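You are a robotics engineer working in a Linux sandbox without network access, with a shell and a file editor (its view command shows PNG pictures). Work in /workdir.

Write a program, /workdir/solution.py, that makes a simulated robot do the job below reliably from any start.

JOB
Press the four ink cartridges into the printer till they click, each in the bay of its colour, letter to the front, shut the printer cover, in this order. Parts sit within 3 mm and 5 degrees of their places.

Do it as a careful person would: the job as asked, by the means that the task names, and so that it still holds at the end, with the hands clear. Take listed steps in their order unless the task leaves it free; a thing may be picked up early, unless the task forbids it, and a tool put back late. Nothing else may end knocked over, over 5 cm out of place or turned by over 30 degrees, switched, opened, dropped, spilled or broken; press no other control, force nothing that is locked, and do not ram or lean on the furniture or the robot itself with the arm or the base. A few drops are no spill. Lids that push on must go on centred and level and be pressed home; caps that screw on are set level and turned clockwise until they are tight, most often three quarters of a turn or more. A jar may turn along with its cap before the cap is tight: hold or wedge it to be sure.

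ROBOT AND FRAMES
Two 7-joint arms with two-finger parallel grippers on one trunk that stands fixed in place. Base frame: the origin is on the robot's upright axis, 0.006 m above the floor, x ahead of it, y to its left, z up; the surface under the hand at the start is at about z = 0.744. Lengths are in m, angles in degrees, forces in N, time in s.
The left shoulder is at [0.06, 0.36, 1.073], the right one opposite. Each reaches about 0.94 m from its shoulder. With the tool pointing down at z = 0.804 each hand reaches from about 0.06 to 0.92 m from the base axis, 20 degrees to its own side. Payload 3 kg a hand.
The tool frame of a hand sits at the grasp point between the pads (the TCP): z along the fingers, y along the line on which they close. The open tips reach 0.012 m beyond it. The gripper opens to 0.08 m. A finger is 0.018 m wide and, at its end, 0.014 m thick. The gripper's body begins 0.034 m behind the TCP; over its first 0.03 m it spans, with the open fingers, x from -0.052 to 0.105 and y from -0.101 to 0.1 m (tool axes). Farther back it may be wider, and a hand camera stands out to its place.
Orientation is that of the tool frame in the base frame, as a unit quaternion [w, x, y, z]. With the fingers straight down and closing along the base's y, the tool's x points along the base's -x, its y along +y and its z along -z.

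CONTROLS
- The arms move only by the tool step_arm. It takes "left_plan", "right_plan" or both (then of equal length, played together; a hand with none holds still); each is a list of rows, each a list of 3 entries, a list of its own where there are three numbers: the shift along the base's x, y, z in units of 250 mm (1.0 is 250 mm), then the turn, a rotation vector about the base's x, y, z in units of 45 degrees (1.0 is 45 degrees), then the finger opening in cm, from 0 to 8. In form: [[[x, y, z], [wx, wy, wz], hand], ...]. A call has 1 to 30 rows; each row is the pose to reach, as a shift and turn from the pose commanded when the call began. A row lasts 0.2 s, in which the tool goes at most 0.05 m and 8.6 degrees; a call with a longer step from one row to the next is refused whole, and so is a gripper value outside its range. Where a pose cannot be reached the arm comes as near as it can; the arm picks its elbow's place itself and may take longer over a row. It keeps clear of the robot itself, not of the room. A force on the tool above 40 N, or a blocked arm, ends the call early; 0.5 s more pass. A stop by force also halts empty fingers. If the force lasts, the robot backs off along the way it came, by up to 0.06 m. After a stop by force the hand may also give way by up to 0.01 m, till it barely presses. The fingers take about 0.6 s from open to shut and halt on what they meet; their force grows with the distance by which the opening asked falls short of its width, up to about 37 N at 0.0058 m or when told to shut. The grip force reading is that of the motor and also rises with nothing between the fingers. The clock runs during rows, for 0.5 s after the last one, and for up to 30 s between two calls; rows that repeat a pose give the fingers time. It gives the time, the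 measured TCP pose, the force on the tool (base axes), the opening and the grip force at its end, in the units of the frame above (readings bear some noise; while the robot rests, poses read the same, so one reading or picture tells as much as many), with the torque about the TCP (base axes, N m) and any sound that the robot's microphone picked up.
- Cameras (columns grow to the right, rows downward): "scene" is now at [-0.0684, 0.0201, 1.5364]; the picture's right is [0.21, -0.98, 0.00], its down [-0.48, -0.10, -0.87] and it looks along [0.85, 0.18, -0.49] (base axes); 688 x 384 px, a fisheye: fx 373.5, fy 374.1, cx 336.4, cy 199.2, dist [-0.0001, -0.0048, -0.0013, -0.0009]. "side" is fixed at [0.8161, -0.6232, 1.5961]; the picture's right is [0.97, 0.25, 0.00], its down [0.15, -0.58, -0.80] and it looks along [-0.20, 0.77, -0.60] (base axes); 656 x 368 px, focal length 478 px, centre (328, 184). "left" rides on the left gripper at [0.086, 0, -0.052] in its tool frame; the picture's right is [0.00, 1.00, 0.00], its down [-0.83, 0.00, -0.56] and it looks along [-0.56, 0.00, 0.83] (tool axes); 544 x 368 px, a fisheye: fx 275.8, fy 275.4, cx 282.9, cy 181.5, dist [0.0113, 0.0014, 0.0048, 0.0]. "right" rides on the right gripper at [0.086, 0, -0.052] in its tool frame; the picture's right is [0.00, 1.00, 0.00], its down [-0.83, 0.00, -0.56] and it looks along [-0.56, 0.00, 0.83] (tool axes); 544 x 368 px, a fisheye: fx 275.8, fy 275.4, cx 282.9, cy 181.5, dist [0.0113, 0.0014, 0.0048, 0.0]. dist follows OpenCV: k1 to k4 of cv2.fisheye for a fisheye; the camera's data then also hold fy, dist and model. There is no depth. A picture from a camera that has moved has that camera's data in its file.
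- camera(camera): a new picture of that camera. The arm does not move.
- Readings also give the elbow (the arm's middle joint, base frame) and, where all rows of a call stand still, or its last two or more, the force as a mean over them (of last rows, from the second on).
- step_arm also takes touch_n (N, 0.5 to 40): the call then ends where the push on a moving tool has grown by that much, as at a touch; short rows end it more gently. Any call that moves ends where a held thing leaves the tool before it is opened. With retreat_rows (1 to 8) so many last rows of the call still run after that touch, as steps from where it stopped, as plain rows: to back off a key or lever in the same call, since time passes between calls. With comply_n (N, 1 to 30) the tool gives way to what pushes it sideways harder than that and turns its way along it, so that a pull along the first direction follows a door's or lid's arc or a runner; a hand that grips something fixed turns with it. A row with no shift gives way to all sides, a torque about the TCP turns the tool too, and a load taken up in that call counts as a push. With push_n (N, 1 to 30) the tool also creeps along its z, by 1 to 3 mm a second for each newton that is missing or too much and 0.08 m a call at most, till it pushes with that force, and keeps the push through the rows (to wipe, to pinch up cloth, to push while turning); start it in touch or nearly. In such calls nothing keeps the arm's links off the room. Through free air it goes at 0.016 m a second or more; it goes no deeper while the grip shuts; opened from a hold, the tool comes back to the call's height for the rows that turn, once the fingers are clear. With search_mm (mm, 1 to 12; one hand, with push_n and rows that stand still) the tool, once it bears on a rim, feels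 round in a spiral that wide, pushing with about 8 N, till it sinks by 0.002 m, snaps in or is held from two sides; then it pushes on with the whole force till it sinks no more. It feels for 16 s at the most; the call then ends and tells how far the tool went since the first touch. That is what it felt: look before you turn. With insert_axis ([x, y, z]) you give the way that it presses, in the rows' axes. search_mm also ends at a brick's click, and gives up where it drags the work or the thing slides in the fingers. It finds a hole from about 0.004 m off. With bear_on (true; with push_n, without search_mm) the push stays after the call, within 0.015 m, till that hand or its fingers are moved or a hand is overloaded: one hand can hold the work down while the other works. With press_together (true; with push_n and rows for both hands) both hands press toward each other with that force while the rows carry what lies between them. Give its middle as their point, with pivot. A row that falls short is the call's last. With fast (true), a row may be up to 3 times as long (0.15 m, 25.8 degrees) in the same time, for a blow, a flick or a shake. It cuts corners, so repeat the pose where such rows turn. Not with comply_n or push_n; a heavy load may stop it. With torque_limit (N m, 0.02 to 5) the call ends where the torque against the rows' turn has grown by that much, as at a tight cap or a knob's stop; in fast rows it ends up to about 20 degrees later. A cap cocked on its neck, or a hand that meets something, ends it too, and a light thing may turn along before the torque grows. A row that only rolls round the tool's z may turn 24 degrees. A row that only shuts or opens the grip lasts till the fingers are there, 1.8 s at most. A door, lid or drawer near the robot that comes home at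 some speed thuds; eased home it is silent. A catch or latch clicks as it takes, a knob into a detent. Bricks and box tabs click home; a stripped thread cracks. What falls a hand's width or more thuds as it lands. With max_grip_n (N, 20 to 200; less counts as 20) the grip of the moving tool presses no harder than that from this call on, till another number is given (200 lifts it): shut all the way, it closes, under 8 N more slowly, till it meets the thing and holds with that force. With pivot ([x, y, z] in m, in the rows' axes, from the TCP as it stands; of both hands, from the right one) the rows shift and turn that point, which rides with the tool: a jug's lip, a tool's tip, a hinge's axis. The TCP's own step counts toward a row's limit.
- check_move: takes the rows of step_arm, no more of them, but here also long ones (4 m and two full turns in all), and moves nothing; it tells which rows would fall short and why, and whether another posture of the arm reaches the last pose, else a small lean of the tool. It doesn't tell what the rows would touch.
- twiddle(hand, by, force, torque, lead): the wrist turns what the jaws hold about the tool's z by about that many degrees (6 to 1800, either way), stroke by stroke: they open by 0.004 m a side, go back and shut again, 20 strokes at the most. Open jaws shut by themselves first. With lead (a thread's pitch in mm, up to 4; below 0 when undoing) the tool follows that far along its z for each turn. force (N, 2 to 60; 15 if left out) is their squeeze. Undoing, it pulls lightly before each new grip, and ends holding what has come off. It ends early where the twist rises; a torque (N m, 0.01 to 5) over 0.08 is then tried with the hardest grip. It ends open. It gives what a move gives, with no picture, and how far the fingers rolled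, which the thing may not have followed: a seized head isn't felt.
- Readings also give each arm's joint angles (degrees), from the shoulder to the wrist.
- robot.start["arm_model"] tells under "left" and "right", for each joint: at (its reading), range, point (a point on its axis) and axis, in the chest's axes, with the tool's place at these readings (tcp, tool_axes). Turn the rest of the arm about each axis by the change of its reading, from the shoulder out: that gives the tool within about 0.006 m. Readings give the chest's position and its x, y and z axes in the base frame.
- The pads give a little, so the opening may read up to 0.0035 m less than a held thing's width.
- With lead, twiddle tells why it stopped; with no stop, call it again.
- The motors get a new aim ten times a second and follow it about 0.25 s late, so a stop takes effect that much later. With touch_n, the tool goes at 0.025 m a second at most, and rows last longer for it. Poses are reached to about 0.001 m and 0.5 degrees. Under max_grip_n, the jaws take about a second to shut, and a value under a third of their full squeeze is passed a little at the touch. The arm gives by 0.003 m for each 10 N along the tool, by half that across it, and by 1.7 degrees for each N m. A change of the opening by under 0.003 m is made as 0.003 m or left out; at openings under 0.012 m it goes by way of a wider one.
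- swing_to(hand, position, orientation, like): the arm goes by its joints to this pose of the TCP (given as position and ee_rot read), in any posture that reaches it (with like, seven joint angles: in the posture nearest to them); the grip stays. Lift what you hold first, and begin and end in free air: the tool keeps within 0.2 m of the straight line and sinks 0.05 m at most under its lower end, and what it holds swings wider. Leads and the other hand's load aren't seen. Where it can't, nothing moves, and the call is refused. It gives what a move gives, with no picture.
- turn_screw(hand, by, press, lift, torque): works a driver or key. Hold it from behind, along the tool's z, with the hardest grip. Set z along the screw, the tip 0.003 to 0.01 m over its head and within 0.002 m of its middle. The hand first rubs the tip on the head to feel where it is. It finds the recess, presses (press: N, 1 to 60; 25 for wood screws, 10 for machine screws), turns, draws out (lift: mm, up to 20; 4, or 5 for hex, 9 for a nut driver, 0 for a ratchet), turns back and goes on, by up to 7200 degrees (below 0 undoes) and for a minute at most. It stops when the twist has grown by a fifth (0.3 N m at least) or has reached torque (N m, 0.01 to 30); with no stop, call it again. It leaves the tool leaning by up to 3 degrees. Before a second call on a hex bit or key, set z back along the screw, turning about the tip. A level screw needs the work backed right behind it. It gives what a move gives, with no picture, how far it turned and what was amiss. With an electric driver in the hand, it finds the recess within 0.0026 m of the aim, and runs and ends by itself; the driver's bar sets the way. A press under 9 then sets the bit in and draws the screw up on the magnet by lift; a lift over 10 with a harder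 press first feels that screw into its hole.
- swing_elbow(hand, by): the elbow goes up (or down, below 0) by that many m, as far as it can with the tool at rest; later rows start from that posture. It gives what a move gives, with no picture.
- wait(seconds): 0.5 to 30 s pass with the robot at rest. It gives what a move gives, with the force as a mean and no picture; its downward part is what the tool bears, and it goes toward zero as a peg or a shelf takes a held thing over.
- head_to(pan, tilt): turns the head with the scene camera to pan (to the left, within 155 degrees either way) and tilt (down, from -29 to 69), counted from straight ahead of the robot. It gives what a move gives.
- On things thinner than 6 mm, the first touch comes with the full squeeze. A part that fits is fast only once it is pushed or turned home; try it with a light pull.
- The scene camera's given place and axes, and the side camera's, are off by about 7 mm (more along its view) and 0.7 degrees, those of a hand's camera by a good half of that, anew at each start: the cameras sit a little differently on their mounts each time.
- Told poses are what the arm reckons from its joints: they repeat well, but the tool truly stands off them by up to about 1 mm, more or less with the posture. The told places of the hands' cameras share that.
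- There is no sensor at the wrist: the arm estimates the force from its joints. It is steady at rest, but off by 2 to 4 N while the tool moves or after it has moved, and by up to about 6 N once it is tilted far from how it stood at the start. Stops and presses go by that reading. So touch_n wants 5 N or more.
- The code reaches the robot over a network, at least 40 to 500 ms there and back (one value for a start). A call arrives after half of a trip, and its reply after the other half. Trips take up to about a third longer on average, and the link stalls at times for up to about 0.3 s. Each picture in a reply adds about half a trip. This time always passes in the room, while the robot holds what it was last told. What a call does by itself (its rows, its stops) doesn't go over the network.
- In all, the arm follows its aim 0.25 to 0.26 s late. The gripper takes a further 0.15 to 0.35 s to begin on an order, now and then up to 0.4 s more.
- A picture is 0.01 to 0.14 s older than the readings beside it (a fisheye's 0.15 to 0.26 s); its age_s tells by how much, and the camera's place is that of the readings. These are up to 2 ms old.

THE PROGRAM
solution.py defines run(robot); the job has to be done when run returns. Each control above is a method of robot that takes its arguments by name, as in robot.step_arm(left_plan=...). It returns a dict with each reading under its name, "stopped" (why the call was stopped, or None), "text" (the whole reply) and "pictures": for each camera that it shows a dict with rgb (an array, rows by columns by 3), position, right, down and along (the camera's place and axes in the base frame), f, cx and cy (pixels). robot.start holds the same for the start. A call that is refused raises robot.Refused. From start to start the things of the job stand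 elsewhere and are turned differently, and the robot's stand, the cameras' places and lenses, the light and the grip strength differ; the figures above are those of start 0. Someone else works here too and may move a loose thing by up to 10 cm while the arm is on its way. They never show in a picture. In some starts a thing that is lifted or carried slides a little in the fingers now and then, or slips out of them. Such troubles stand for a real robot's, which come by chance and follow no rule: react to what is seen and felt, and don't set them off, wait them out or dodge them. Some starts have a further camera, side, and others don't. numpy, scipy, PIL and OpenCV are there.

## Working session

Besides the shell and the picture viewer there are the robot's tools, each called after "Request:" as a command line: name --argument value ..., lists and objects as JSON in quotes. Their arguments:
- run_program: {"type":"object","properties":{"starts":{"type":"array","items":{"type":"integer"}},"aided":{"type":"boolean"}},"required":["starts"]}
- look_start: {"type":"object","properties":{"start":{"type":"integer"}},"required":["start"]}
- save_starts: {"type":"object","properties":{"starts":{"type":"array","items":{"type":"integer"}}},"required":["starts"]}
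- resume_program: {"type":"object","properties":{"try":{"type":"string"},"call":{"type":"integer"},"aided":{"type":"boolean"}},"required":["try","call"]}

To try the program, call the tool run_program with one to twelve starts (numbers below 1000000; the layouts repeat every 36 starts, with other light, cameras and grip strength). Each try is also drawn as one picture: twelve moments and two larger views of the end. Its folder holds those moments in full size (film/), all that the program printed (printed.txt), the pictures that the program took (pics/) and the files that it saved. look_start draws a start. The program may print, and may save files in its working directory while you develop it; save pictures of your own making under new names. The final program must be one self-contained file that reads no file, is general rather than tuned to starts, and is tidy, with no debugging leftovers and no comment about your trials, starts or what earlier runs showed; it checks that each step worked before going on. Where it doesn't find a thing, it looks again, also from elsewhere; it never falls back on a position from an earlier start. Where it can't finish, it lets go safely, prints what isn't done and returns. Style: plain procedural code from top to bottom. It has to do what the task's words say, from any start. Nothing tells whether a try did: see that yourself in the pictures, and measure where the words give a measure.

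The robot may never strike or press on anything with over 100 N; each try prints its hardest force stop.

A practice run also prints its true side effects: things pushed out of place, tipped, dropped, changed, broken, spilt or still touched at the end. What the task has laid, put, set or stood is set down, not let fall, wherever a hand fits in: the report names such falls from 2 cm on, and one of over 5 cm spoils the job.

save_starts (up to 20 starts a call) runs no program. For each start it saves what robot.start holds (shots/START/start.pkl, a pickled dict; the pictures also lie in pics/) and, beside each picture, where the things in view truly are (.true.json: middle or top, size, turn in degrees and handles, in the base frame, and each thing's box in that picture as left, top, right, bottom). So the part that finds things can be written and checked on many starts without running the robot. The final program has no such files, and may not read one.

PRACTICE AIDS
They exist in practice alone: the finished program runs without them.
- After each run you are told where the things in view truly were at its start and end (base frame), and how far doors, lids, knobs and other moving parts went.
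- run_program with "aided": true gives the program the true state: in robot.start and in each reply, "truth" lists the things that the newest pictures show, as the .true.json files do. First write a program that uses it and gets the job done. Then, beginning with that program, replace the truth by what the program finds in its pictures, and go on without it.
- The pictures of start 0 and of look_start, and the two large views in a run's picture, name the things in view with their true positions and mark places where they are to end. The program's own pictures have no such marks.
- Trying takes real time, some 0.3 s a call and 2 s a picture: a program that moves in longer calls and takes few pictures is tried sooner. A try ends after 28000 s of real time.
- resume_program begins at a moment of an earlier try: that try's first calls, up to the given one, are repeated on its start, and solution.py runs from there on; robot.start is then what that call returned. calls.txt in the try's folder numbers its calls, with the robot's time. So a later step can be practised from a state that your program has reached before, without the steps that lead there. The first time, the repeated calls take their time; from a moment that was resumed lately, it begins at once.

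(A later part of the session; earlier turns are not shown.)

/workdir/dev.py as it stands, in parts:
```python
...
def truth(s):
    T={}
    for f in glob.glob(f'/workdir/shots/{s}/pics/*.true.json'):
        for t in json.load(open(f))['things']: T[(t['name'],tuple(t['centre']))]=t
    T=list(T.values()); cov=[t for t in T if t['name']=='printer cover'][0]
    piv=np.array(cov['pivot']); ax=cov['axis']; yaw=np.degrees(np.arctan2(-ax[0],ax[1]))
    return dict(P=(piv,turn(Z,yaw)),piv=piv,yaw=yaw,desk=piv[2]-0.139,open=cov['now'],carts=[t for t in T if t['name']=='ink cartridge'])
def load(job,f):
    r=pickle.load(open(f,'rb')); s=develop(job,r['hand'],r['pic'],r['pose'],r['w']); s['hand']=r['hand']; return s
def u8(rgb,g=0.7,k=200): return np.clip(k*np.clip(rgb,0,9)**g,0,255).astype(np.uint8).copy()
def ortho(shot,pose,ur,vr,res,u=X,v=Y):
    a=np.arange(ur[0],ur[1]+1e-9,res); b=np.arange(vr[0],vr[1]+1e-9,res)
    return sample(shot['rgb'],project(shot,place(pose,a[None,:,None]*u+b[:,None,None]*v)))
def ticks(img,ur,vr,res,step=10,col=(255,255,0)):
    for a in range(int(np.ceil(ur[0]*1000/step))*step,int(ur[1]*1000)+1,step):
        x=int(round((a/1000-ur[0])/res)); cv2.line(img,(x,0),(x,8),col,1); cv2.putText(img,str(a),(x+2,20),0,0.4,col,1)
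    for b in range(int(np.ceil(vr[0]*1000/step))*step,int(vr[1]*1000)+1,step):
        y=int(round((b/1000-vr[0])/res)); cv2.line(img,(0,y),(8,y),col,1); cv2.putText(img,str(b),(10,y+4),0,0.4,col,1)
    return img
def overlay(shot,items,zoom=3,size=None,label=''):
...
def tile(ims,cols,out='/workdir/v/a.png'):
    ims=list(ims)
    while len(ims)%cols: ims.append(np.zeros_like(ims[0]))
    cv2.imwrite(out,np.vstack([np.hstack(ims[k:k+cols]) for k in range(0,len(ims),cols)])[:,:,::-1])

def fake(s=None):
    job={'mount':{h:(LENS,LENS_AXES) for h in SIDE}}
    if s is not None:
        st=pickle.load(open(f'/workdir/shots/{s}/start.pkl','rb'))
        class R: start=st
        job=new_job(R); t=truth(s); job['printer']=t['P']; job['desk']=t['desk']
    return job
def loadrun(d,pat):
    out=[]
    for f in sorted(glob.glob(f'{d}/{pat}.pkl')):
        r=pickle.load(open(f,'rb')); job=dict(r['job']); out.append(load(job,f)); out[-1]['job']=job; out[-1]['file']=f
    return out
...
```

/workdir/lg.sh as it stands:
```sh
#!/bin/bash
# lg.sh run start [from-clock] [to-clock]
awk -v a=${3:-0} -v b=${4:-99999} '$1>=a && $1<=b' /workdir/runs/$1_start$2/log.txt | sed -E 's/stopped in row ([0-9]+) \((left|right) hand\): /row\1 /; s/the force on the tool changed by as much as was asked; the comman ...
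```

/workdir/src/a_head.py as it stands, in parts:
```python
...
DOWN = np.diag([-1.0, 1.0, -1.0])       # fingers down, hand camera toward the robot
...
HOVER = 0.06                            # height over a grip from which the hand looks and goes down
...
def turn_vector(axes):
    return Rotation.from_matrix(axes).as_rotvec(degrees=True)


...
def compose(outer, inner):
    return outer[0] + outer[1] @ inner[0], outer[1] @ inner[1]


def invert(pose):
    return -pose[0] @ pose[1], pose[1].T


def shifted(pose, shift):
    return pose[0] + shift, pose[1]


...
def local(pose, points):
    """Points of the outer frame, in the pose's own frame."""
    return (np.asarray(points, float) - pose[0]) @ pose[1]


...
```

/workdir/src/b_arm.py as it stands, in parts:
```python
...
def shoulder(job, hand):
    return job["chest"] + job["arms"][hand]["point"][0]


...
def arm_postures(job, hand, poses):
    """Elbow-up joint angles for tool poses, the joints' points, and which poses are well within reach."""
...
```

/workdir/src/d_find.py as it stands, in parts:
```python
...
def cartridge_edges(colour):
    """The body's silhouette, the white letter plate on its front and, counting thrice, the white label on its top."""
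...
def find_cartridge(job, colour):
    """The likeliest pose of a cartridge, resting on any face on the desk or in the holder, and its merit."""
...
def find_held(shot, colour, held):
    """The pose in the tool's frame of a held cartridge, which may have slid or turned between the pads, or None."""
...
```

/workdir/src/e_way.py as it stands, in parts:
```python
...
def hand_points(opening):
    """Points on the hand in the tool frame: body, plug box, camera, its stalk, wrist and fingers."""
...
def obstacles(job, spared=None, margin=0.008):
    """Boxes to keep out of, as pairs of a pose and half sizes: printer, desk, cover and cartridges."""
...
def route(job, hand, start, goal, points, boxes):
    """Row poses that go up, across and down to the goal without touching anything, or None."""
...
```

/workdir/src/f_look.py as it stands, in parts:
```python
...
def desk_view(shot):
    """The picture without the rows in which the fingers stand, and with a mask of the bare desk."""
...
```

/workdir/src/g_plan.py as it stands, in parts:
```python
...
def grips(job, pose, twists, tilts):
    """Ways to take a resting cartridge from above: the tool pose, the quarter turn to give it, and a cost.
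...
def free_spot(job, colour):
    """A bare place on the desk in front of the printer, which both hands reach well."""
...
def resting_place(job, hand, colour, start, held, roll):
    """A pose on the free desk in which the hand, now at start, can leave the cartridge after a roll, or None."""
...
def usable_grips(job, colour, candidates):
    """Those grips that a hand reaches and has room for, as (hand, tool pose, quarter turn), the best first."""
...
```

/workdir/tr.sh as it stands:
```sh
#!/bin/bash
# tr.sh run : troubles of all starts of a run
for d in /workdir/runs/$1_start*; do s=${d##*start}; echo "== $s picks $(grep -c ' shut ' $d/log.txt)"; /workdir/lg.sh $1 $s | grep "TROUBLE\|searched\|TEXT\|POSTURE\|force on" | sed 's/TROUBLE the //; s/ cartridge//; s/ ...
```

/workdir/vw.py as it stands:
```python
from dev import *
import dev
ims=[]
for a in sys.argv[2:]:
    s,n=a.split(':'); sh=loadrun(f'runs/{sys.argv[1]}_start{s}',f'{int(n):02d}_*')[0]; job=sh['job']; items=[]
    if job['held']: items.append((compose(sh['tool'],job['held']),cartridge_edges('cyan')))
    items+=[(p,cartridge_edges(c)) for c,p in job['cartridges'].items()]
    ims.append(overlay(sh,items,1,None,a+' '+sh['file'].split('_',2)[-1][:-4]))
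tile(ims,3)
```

```bash
cd /workdir && ./lg.sh 015 34 0 302 | grep "POSTURE\|yellow\|shut" | tail -9 | cut -c1-150; ./tr.sh 015 100 | grep -v "POSTURE\|TEXT\|fell short" | awk '{k=$0; sub(/^[0-9]+ #[0-9]+ /,"",k); if(k!=p) print; p=k}' | sed -n '/== 5/,$p' | head -30
```

```text
86 #6 shut 0.1 0.0152 33.9 [-0.3, -0.4, 2.2]
140 #10 shut 0.0 0.0156 34.2 [0.7, 0.0, 0.2]
195 #14 shut -0.0 0.046 33.7 [0.0, -0.1, 0.3]
233 #16 shut 0.1 0.0152 34.1 [0.8, -0.4, 0.2]
268 #19 grip yellow left 90.0 False [-172.3 397.9 -130. ] up [ 0. -1. -0.] closing [1. 0. 0.] tool up [-0.4 0. -0.9]
279 #19 POSTURE left [ 128. -70. -112. 124. -93. 38. 20.]
280 #20 hover yellow [ 0.4 0.5 -0.7] [0. 0. 0.3] 0.78
293 #20 shut 0.1 0.0482 34.1 [-0.1, 0.3, 0.5]
299 #20 POSTURE left [ 164. -88. -91. 108. -100. 120. 9.]
== 5 picks 14
143 #13 magenta slipped
253 #23 cyan slipped
304 #29 TROUBLE no hand can take the cyan where it is
360 #33 fingers did not get hold of the yellow
381 #36 TROUBLE no hand can take the yellow where it is
430 #40 cyan slipped
537 #49 TROUBLE no hand can take the yellow where it is
615 #57 cyan slipped
633 #60 TROUBLE no hand can take the yellow where it is
== 9 picks 14
244 #17 cyan slipped
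322 #21 black slipped
540 #35 cyan slipped
689 #46 black slipped
823 #57 searched ((0.007137092660260452), (0.0031112657793795225), (0.9303977020982865))
```

View /workdir/runs/015_start34/film.png

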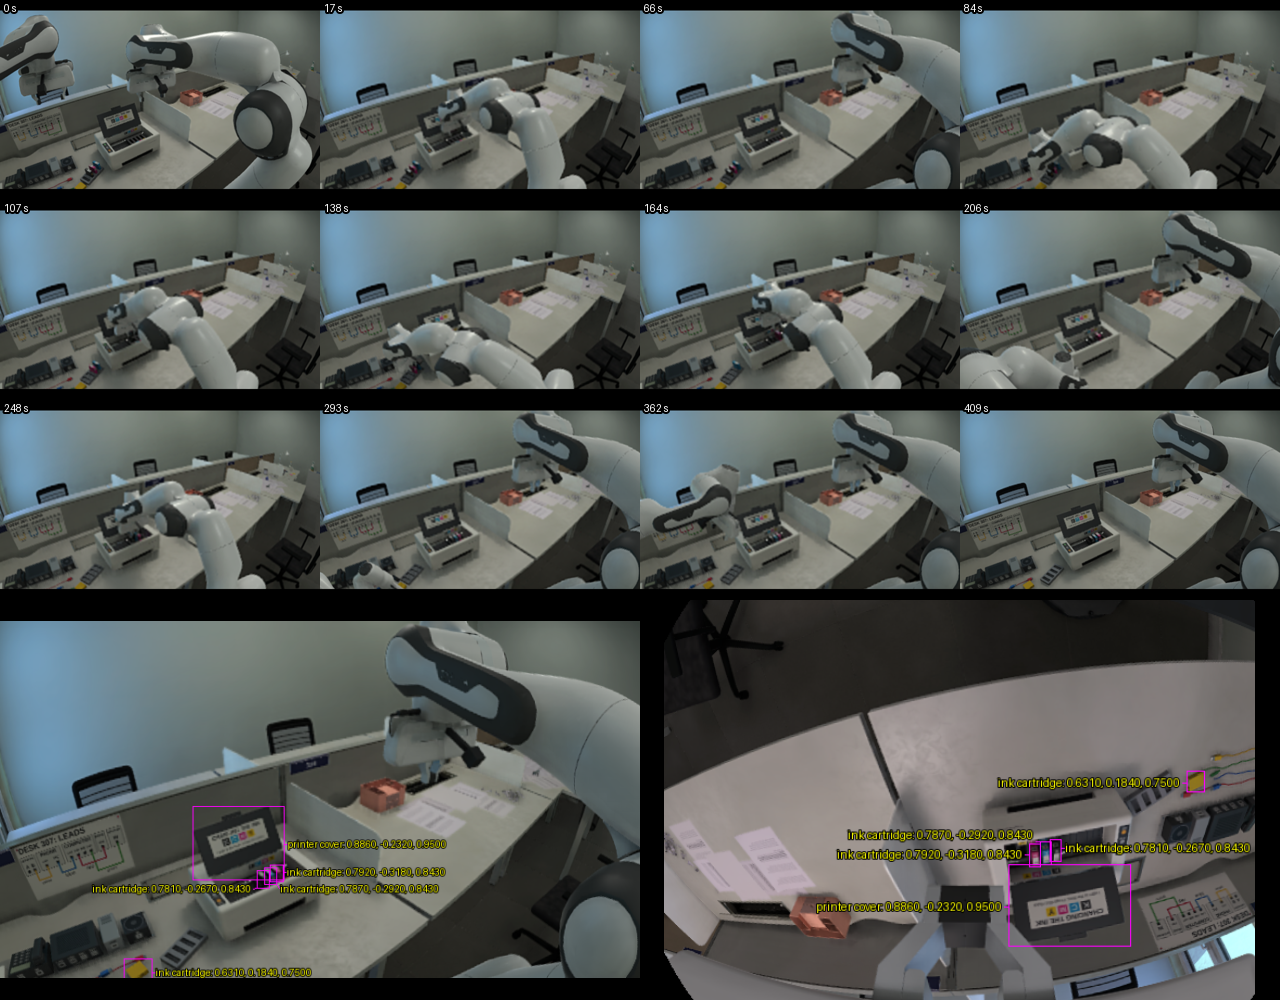

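```bash
cd /workdir && ./lg.sh 015 18 300 1200 | grep "grip\|hover\|held\|set \|TROUBLE" | sed 's/ tool up/ tu/; s/closing/cl/' | cut -c1-112 | head -48; cat > t23.py <<'E'
from dev import *
import dev
job=loadrun('runs/015_start5','37_*')[0]['job']
job['shots']=[desk_view(s) for s in loadrun('runs/015_start5','3[456]_*')]
job['aim']=loadrun('runs/015_start5','36_*')[0]['job']['aim']
job['cartridges']={c:find_cartridge(job,c)[0] for c in ('yellow',)}
G=usable_grips(job,'yellow',grips(job,job['cartridges']['yellow'],[0],[0])); print(len(G), local(job['printer'],free_spot(job,'yellow')))
for hand,tool,roll in G[:3]:
    held=compose(invert(tool),job['cartridges']['yellow'])
    print(hand,roll,route(job,hand,job['aim'][hand],shifted(tool,HOVER*Z),hand_points(0.08),obstacles(job)) is not None, resting_place(job,hand,'yellow',shifted(tool,HOVER*Z),held,roll) is not None)
E
python t23.py; ./lg.sh 015 5 355 382 | cut -c1-120
```

```text
312 #28 hover cyan [-0.8 0.6 -0.4] [-0. 0. -0.8] 0.95
327 #29 held cyan [-0. -0.1 0.9] [0.5 0.5 0.1] 0.95
332 #30 held cyan [ 0.3 -0. -0.1] [0.1 0.3 0.2] 0.93
336 #31 held cyan [ 1.3 -0. -0.6] [0.1 0.6 0.1] 0.81
347 #31 grip black right 90.0 False [-223.4 398.3 -130.7] up [-0. 1. -0.] cl [-1. -0. 0.] tu [-0.4 -0. -0.9]
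354 #32 hover black [ 3. -1.3 -0.3] [-85.7 158.3 -0. ] 0.79
354 #32 grip black right 90.0 False [-220.6 396.6 -130.7] up [ 0. -1. 0.] cl [1. 0. 0.] tu [-0.4 -0. -0.9]
358 #33 hover black [ 0. -0. -0.5] [-0. -0. -0.] 0.86
370 #33 ! row12 the held thing left the tool None
371 #33 TROUBLE the black cartridge slipped out of the fingers
449 #44 grip black left 90.0 False [-228.8 444.3 -130.8] up [0. 1. 0.] cl [-1. 0. 0.] tu [-0.4 0. -0.9]
459 #45 hover black [ 2.3 -0.2 -0.3] [-108.1 -143.9 -0. ] 0.73
459 #45 grip black left 90.0 False [-226.6 443.8 -130.8] up [-0. -1. 0.] cl [ 1. -0. -0.] tu [-0.4 -0. -0.9]
463 #46 hover black [ 0.2 0.3 -0.2] [ 0. -0. 0.1] 0.77
472 #46 ! row6 the held thing left the tool None
473 #46 TROUBLE the black cartridge slipped out of the fingers
543 #57 grip black left 90.0 False [-171.4 465.2 -130. ] up [-0. 1. -0.] cl [-1. -0. 0.] tu [-0.4 -0. -0.9]
552 #58 hover black [ 2.7 1.3 -1. ] [ -74.8 -163.7 0. ] 0.77
552 #58 grip black left 90.0 False [-168.6 466.1 -130. ] up [-0. -1. 0.] cl [ 1. -0. 0.] tu [-0.5 -0. -0.9]
556 #59 hover black [ 0.1 0. -1.3] [0. 0. 0.] 0.72
569 #59 ! row11 the held thing left the tool None
570 #59 TROUBLE the black cartridge slipped out of the fingers
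639 #70 grip black right 90.0 False [-397.4 358.3 -132.1] up [ 0. 1. -0.] cl [-1. 0. -0.] tu [-0.4 0. -0.9]
685 #71 hover black [ 1.3 -0.4 -0.3] [ 0. -0. -0.3] 0.87
703 #72 held black [0.2 0.2 5.5] [-0. 10.5 0.1] 0.86
706 #73 held black [-1.6 0.1 -5.1] [ -0. -10.5 -0.1] 0.9
710 #74 held black [ 1.6 -0.1 5.1] [-0. 10.5 0. ] 0.87
712 #74 set -0.4 [3.6, 3.0, -1.7]
715 #74 grip black right 0 True [-340. 200. -111.] up [ 0. -0. 1.] cl [-0. 1. 0.] tu [ 0. 0. -1.]
722 #75 hover black [ 4.1 8.7 -0.2] [ 0. 0. -0.9] 1.0
722 #75 grip black right 0 True [-334.9 208.1 -111. ] up [ 0. -0. 1.] cl [0. 1. 0.] tu [ 0. 0. -1.]
725 #76 hover black [-0. -0.1 0.2] [0. 0. 0.5] 0.97
735 #76 ! row6 the held thing left the tool None
736 #76 TROUBLE the black cartridge slipped out of the fingers
811 #87 grip black right 0 True [-335.8 210.5 -110.2] up [-0. -0. 1.] cl [-0. 1. 0.] tu [ 0. 0. -1.]
825 #88 hover black [-0.1 -1.2 -0.2] [ 0. 0. -0.1] 0.92
834 #88 ! row5 the held thing left the tool None
836 #88 TROUBLE the black cartridge slipped out of the fingers
910 #99 grip black right 0 True [-336.3 209.5 -110.1] up [-0. -0. 1.] cl [-0. 1. 0.] tu [ 0. 0. -1.]
924 #100 hover black [-0.3 -0.8 -0.2] [ 0. 0. -0.2] 0.99
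939 #101 held black [-0.9 -0. 1.3] [0.4 0.8 0.1] 0.63
944 #102 held black [-0. 0.1 0. ] [-0.3 0. 0.1] 0.45
948 #103 held black [-2.4 -0.1 1.3] [ 0.1 -1.5 -0.1] 0.51
952 #104 held black [ 1.7 0. -0.9] [-0.1 0.8 0.2] 0.46
959 #105 held black [-1.1 -0.1 0.4] [ 0.2 -1.1 -0. ] 0.51
963 #106 held black [ 2.3 -0. -1.3] [0.1 0.5 0.1] 0.47
970 #107 held black [-2.6 0.1 1.1] [-0.3 -1.8 0. ] 0.51
974 #108 held black [-21.7 -0. -1.5] [ 0. -41.1 -0. ] 0.51
107 [-0.36  0.24 -0.14]
right 0 True False
right 0 True False
left 0 True False
360 #33 shut 16.0 0.0601 0.3 [2.3, -3.3, -0.4]
360 #33 TROUBLE the fingers did not get hold of the yellow cartridge
381 #36 found yellow ([-142.0, 387.0, -130.0], 0.54) ([-142.0, 387.0, -130.0], 0.54)
381 #36 found cyan ([-281.0, 299.0, -110.0], 0.74) ([-281.0, 299.0, -110.0], 0.73)
381 #36 TROUBLE no hand can take the yellow cartridge where it is
```

```bash
cd /workdir && cat > t24.py <<'E'
from dev import *
import dev
ims=[]
for a in sys.argv[1:]:
    r,s,n=a.split(':'); sh=loadrun(f'runs/{r}_start{s}',f'{int(n):02d}_*')[0]; c=sh['job']['colour']; out=[]; dev.LOG=lambda *a:out.append(a)
    h=find_held(sh,c,sh['job']['held']) or sh['job']['held']
    ims.append(overlay(sh,[(compose(sh['tool'],h),cartridge_edges(c))],2,(260,620),f'{s}:{n} {out[0][4]:.2f} p{turn_vector(h[1]@DOWN)[1]:.1f}'))
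tile(ims,len(ims))
E
python t24.py 015:18:72 015:18:73 015:18:101 015:18:102 015:18:103 015:18:104 015:16:21; ./lg.sh 015 18 935 1000 | grep -v "POSTURE\|held" | cut -c1-100;  ./lg.sh 015 16 225 266 | grep -v POSTURE | cut -c1-130
```

```text
939 #101 off bay -48.7 1.2 0.9
944 #102 off bay -4.2 0.7 0.4
948 #103 off bay 10.1 4.1 1.9
952 #104 off bay -4.9 2.3 0.8
959 #105 off bay 8.8 3.0 1.5
963 #106 off bay -3.9 4.9 1.0
970 #107 off bay 9.0 3.2 1.5
974 #108 off bay -11.9 41.2 41.4
988 #110 set 1.5 [2.2, 2.8, 2.9]
990 #110 grip black right 0 True [-340. 120. -111.] up [-0. -0. 1.] closing [0. 1. 0.] tool up [ 0. 
994 #111 hover black [-0.4 -0.1 0.3] [0. 0. 0.2] 0.94
236 #20 hover black [2. 1.2 0.6] [ 0. -0. 0.1] 0.72
246 #20 shut 4.4 0.0452 33.0 [2.1, -1.5, 3.6]
257 #21 held black [-0.9 0.1 3.3] [0.1 4.1 0.2] 0.21
263 #21 set 19.8 [0.6, 1.4, -0.2]
266 #21 TROUBLE the black cartridge was not made out in the hand
```

View /workdir/v/a.png

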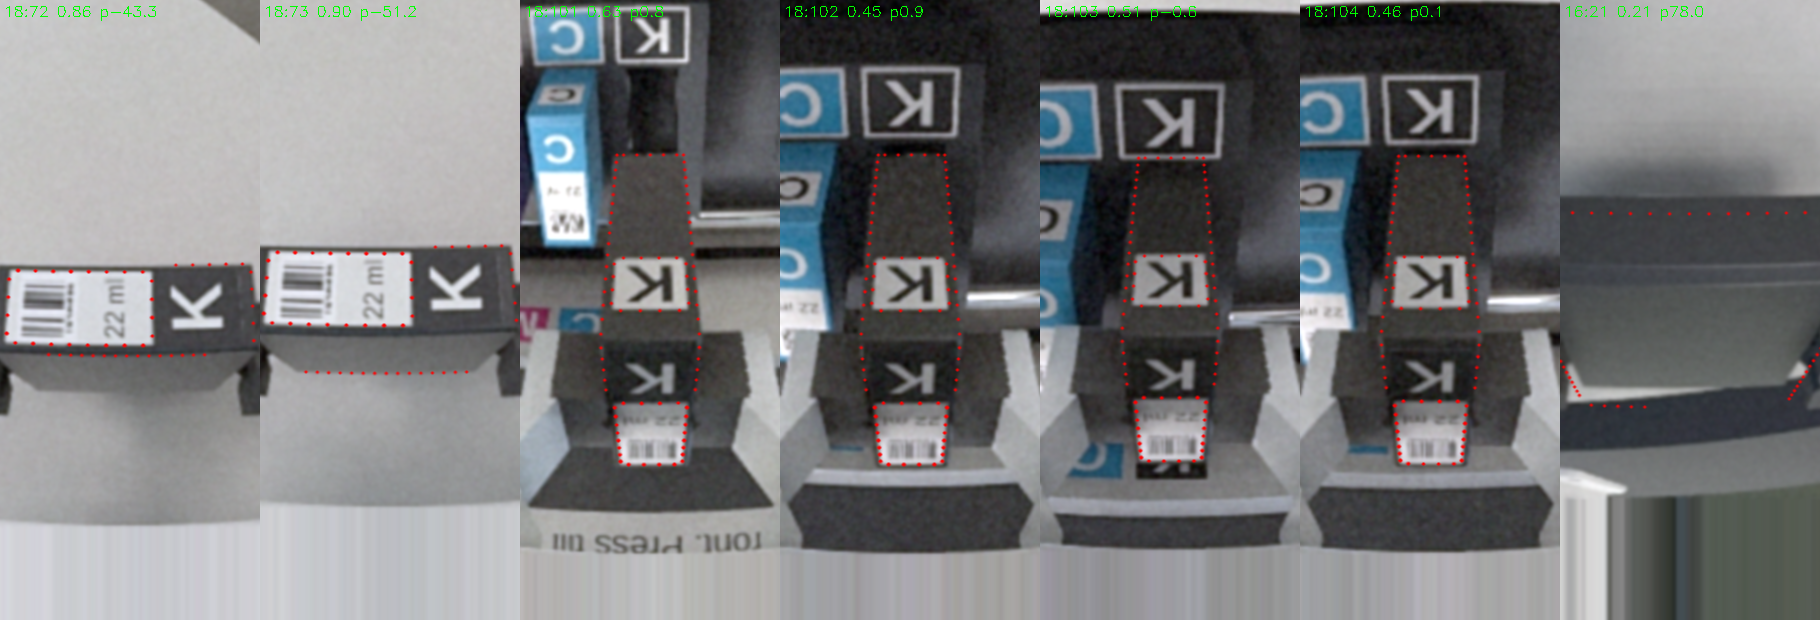

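```bash
cd /workdir && python - <<'E'
from dev import *
ys=[]
for s in range(36):
    t=truth(s); ys.append((round(local(t['P'],[0.58,0.66,1.15])[1],2),s))
print(sorted(ys)[-6:])
ims=[]
for s in (14,0):
    st=pickle.load(open(f'shots/{s}/start.pkl','rb')); p=st['pictures']['scene']; t=truth(s)
    sh={'rgb':p['rgb'].astype(np.float32)/200,'lens':p,'camera':(np.array(p['position']),np.array([p['right'],p['down'],p['along']]).T)}
    im=u8(ortho(sh,shifted(t['P'],-0.139*Z),(-1.8,0.5),(-0.6,0.7),0.003,-Y,-X),1); ims.append(ticks(im,(-1.8,0.5),(-0.6,0.7),0.003,200))
tile(ims,2)
job=fake(0)
for h,off in (('left',[0.52,0.2,0.08]),('left',[0.54,0.14,0.08]),('left',[0.56,0.14,0.1]),('left',[0.33,0.04,0.06])):
    print(off,arm_postures(job,h,[(shoulder(job,h)+off,DOWN)])[0].round())
E
```

```text
[(np.float64(0.91), 31), (np.float64(0.92), 16), (np.float64(0.93), 2), (np.float64(0.94), 34), (np.float64(0.96), 33), (np.float64(1.02), 5)]
[0.52, 0.2, 0.08] [[-21.  -1.   0. 107.  -0.  73. -21.]]
[0.54, 0.14, 0.08] [[-15.  -1.   0. 107.  -0.  73. -15.]]
[0.56, 0.14, 0.1] [[-14.   3.  -0. 100.  -0.  77. -14.]]
[0.33, 0.04, 0.06] [[ -7. -41.   0. 147.  -0.  74.  -7.]]
```

View /workdir/v/a.png

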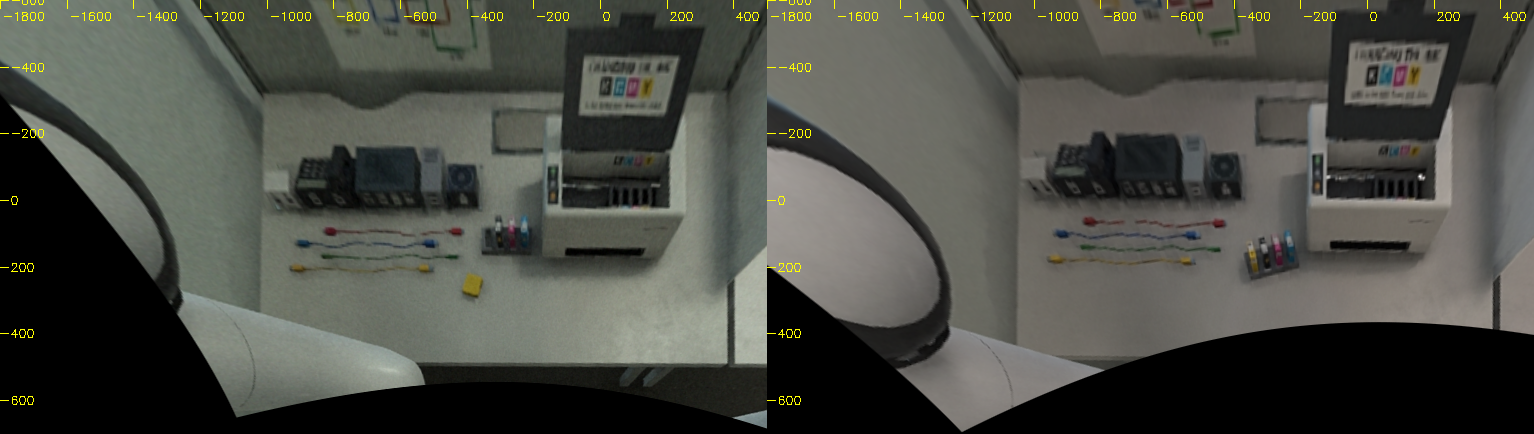

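```bash
cd /workdir && f(){ ./lg.sh 015 18 $1 $2 | grep -v "POSTURE\|found yellow" | sed 's/ tool up/ tu/; s/closing/cl/' | cut -c1-125; echo; }; f 1700 1730; f 1810 1862; f 2160 2270; ./lg.sh 015 18 1820 1850 | grep POSTURE; python vw.py 015 18:129 18:210 18:211 18:212 18:195 18:250
```

```text
1704 #193 grip black right 0 False [-359.9 193.3 -115.8] up [-1. -0. 0.] cl [0. 0. 1.] tu [ 0. 0. -1.]
1719 #194 hover black [ 1. -2.8 0.6] [178.9 -19.6 0. ] 0.83
1719 #194 grip black right 0 False [-359.3 190.4 -115.8] up [ 1. -0. -0.] cl [ 0. -0. 1.] tu [ 0. 0. -1.]
1722 #195 hover black [-1.2 0.1 0.7] [ -0. -0. -179.9] 0.97
1722 #195 grip black right 90.0 False [-360.5 190.6 -115.8] up [ 1. 0. -0.] cl [-0. 1. -0.] tu [-0.4 -0. -0.9]
1729 #196 hover black [2.4 1.1 0.4] [ -0. 0. 178.9] 0.77
1729 #196 TROUBLE the black cartridge does not stay where it is seen

1810 #207 grip black right 0 False [-360.3 193.2 -116.2] up [1. 0. 0.] cl [-0. -0. 1.] tu [ 0. 0. -1.]
1825 #208 hover black [ 1.7 -2.5 0.9] [-0. 0. 1.] 0.9
1832 #208 shut -0.2 0.0559 32.0 [-0.7, 2.7, 3.8]
1838 #209 held black [1.7 0.1 4.6] [ -0. -18.2 0.2] 0.59
1841 #210 held black [-5.8 -0.7 -4.2] [ 0.2 35.7 0.1] 0.62
1845 #211 held black [0.6 0.1 0.2] [ -1. 174.8 1. ] 0.54
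1848 #211 ! row7 the force on the tool passed its limit at 58 N (the readings are from after the stop) None
1851 #211 set 32.8 [0.0, 4.9, 0.6]
1854 #211 grip black right 90.0 False [-340. 280. -116.5] up [ 1. -0. -0.] cl [ 0. 1. -0.] tu [-0.4 0. -0.9]
1861 #212 hover black [-3.2 -6.3 -0. ] [-0. -0. 10.9] 0.15
1861 #212 TROUBLE the black cartridge is no longer where it was seen

2162 #249 held black [-0.5 -0.1 -0.1] [ 0.1 -1.9 -0.2] 0.83
2166 #249 set 1.5 [-0.8, 4.3, 6.2]
2170 #249 grip black right 0 True [-340. 160. -111.] up [-0. 0. 1.] cl [-0. 1. -0.] tu [ 0. 0. -1.]
2173 #250 hover black [-1.2 0.9 -0.1] [ 0. 0. -0.2] 0.95
2180 #250 shut -0.2 0.0154 32.7 [0.7, 3.3, 2.8]
2185 #250 ! row10 the held thing left the tool thud
2186 #250 TROUBLE the black cartridge slipped out of the fingers
2205 #253 found black ([-247.0, 3.0, -132.0], 0.88) ([-248.0, 4.0, -132.0], 0.77)
2264 #261 grip black right 0 False [-247.3 3.1 -131.8] up [-0. 1. -0.] cl [ 0. -0. -1.] tu [-0.2 -0. -1. ]

1824 #207 POSTURE right [-30. 50. 71. 130. -66. 53. 2.]
1836 #208 POSTURE right [-13. 61. 65. 115. -71. 58. -24.]
1840 #209 POSTURE right [ 0. 57. 61. 108. -70. 73. -21.]
1844 #210 POSTURE right [-23. 69. 66. 119. -70. 44. -32.]
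1848 #211 POSTURE right [-36. 89. 66. 122. -56. 29. -60.]
```

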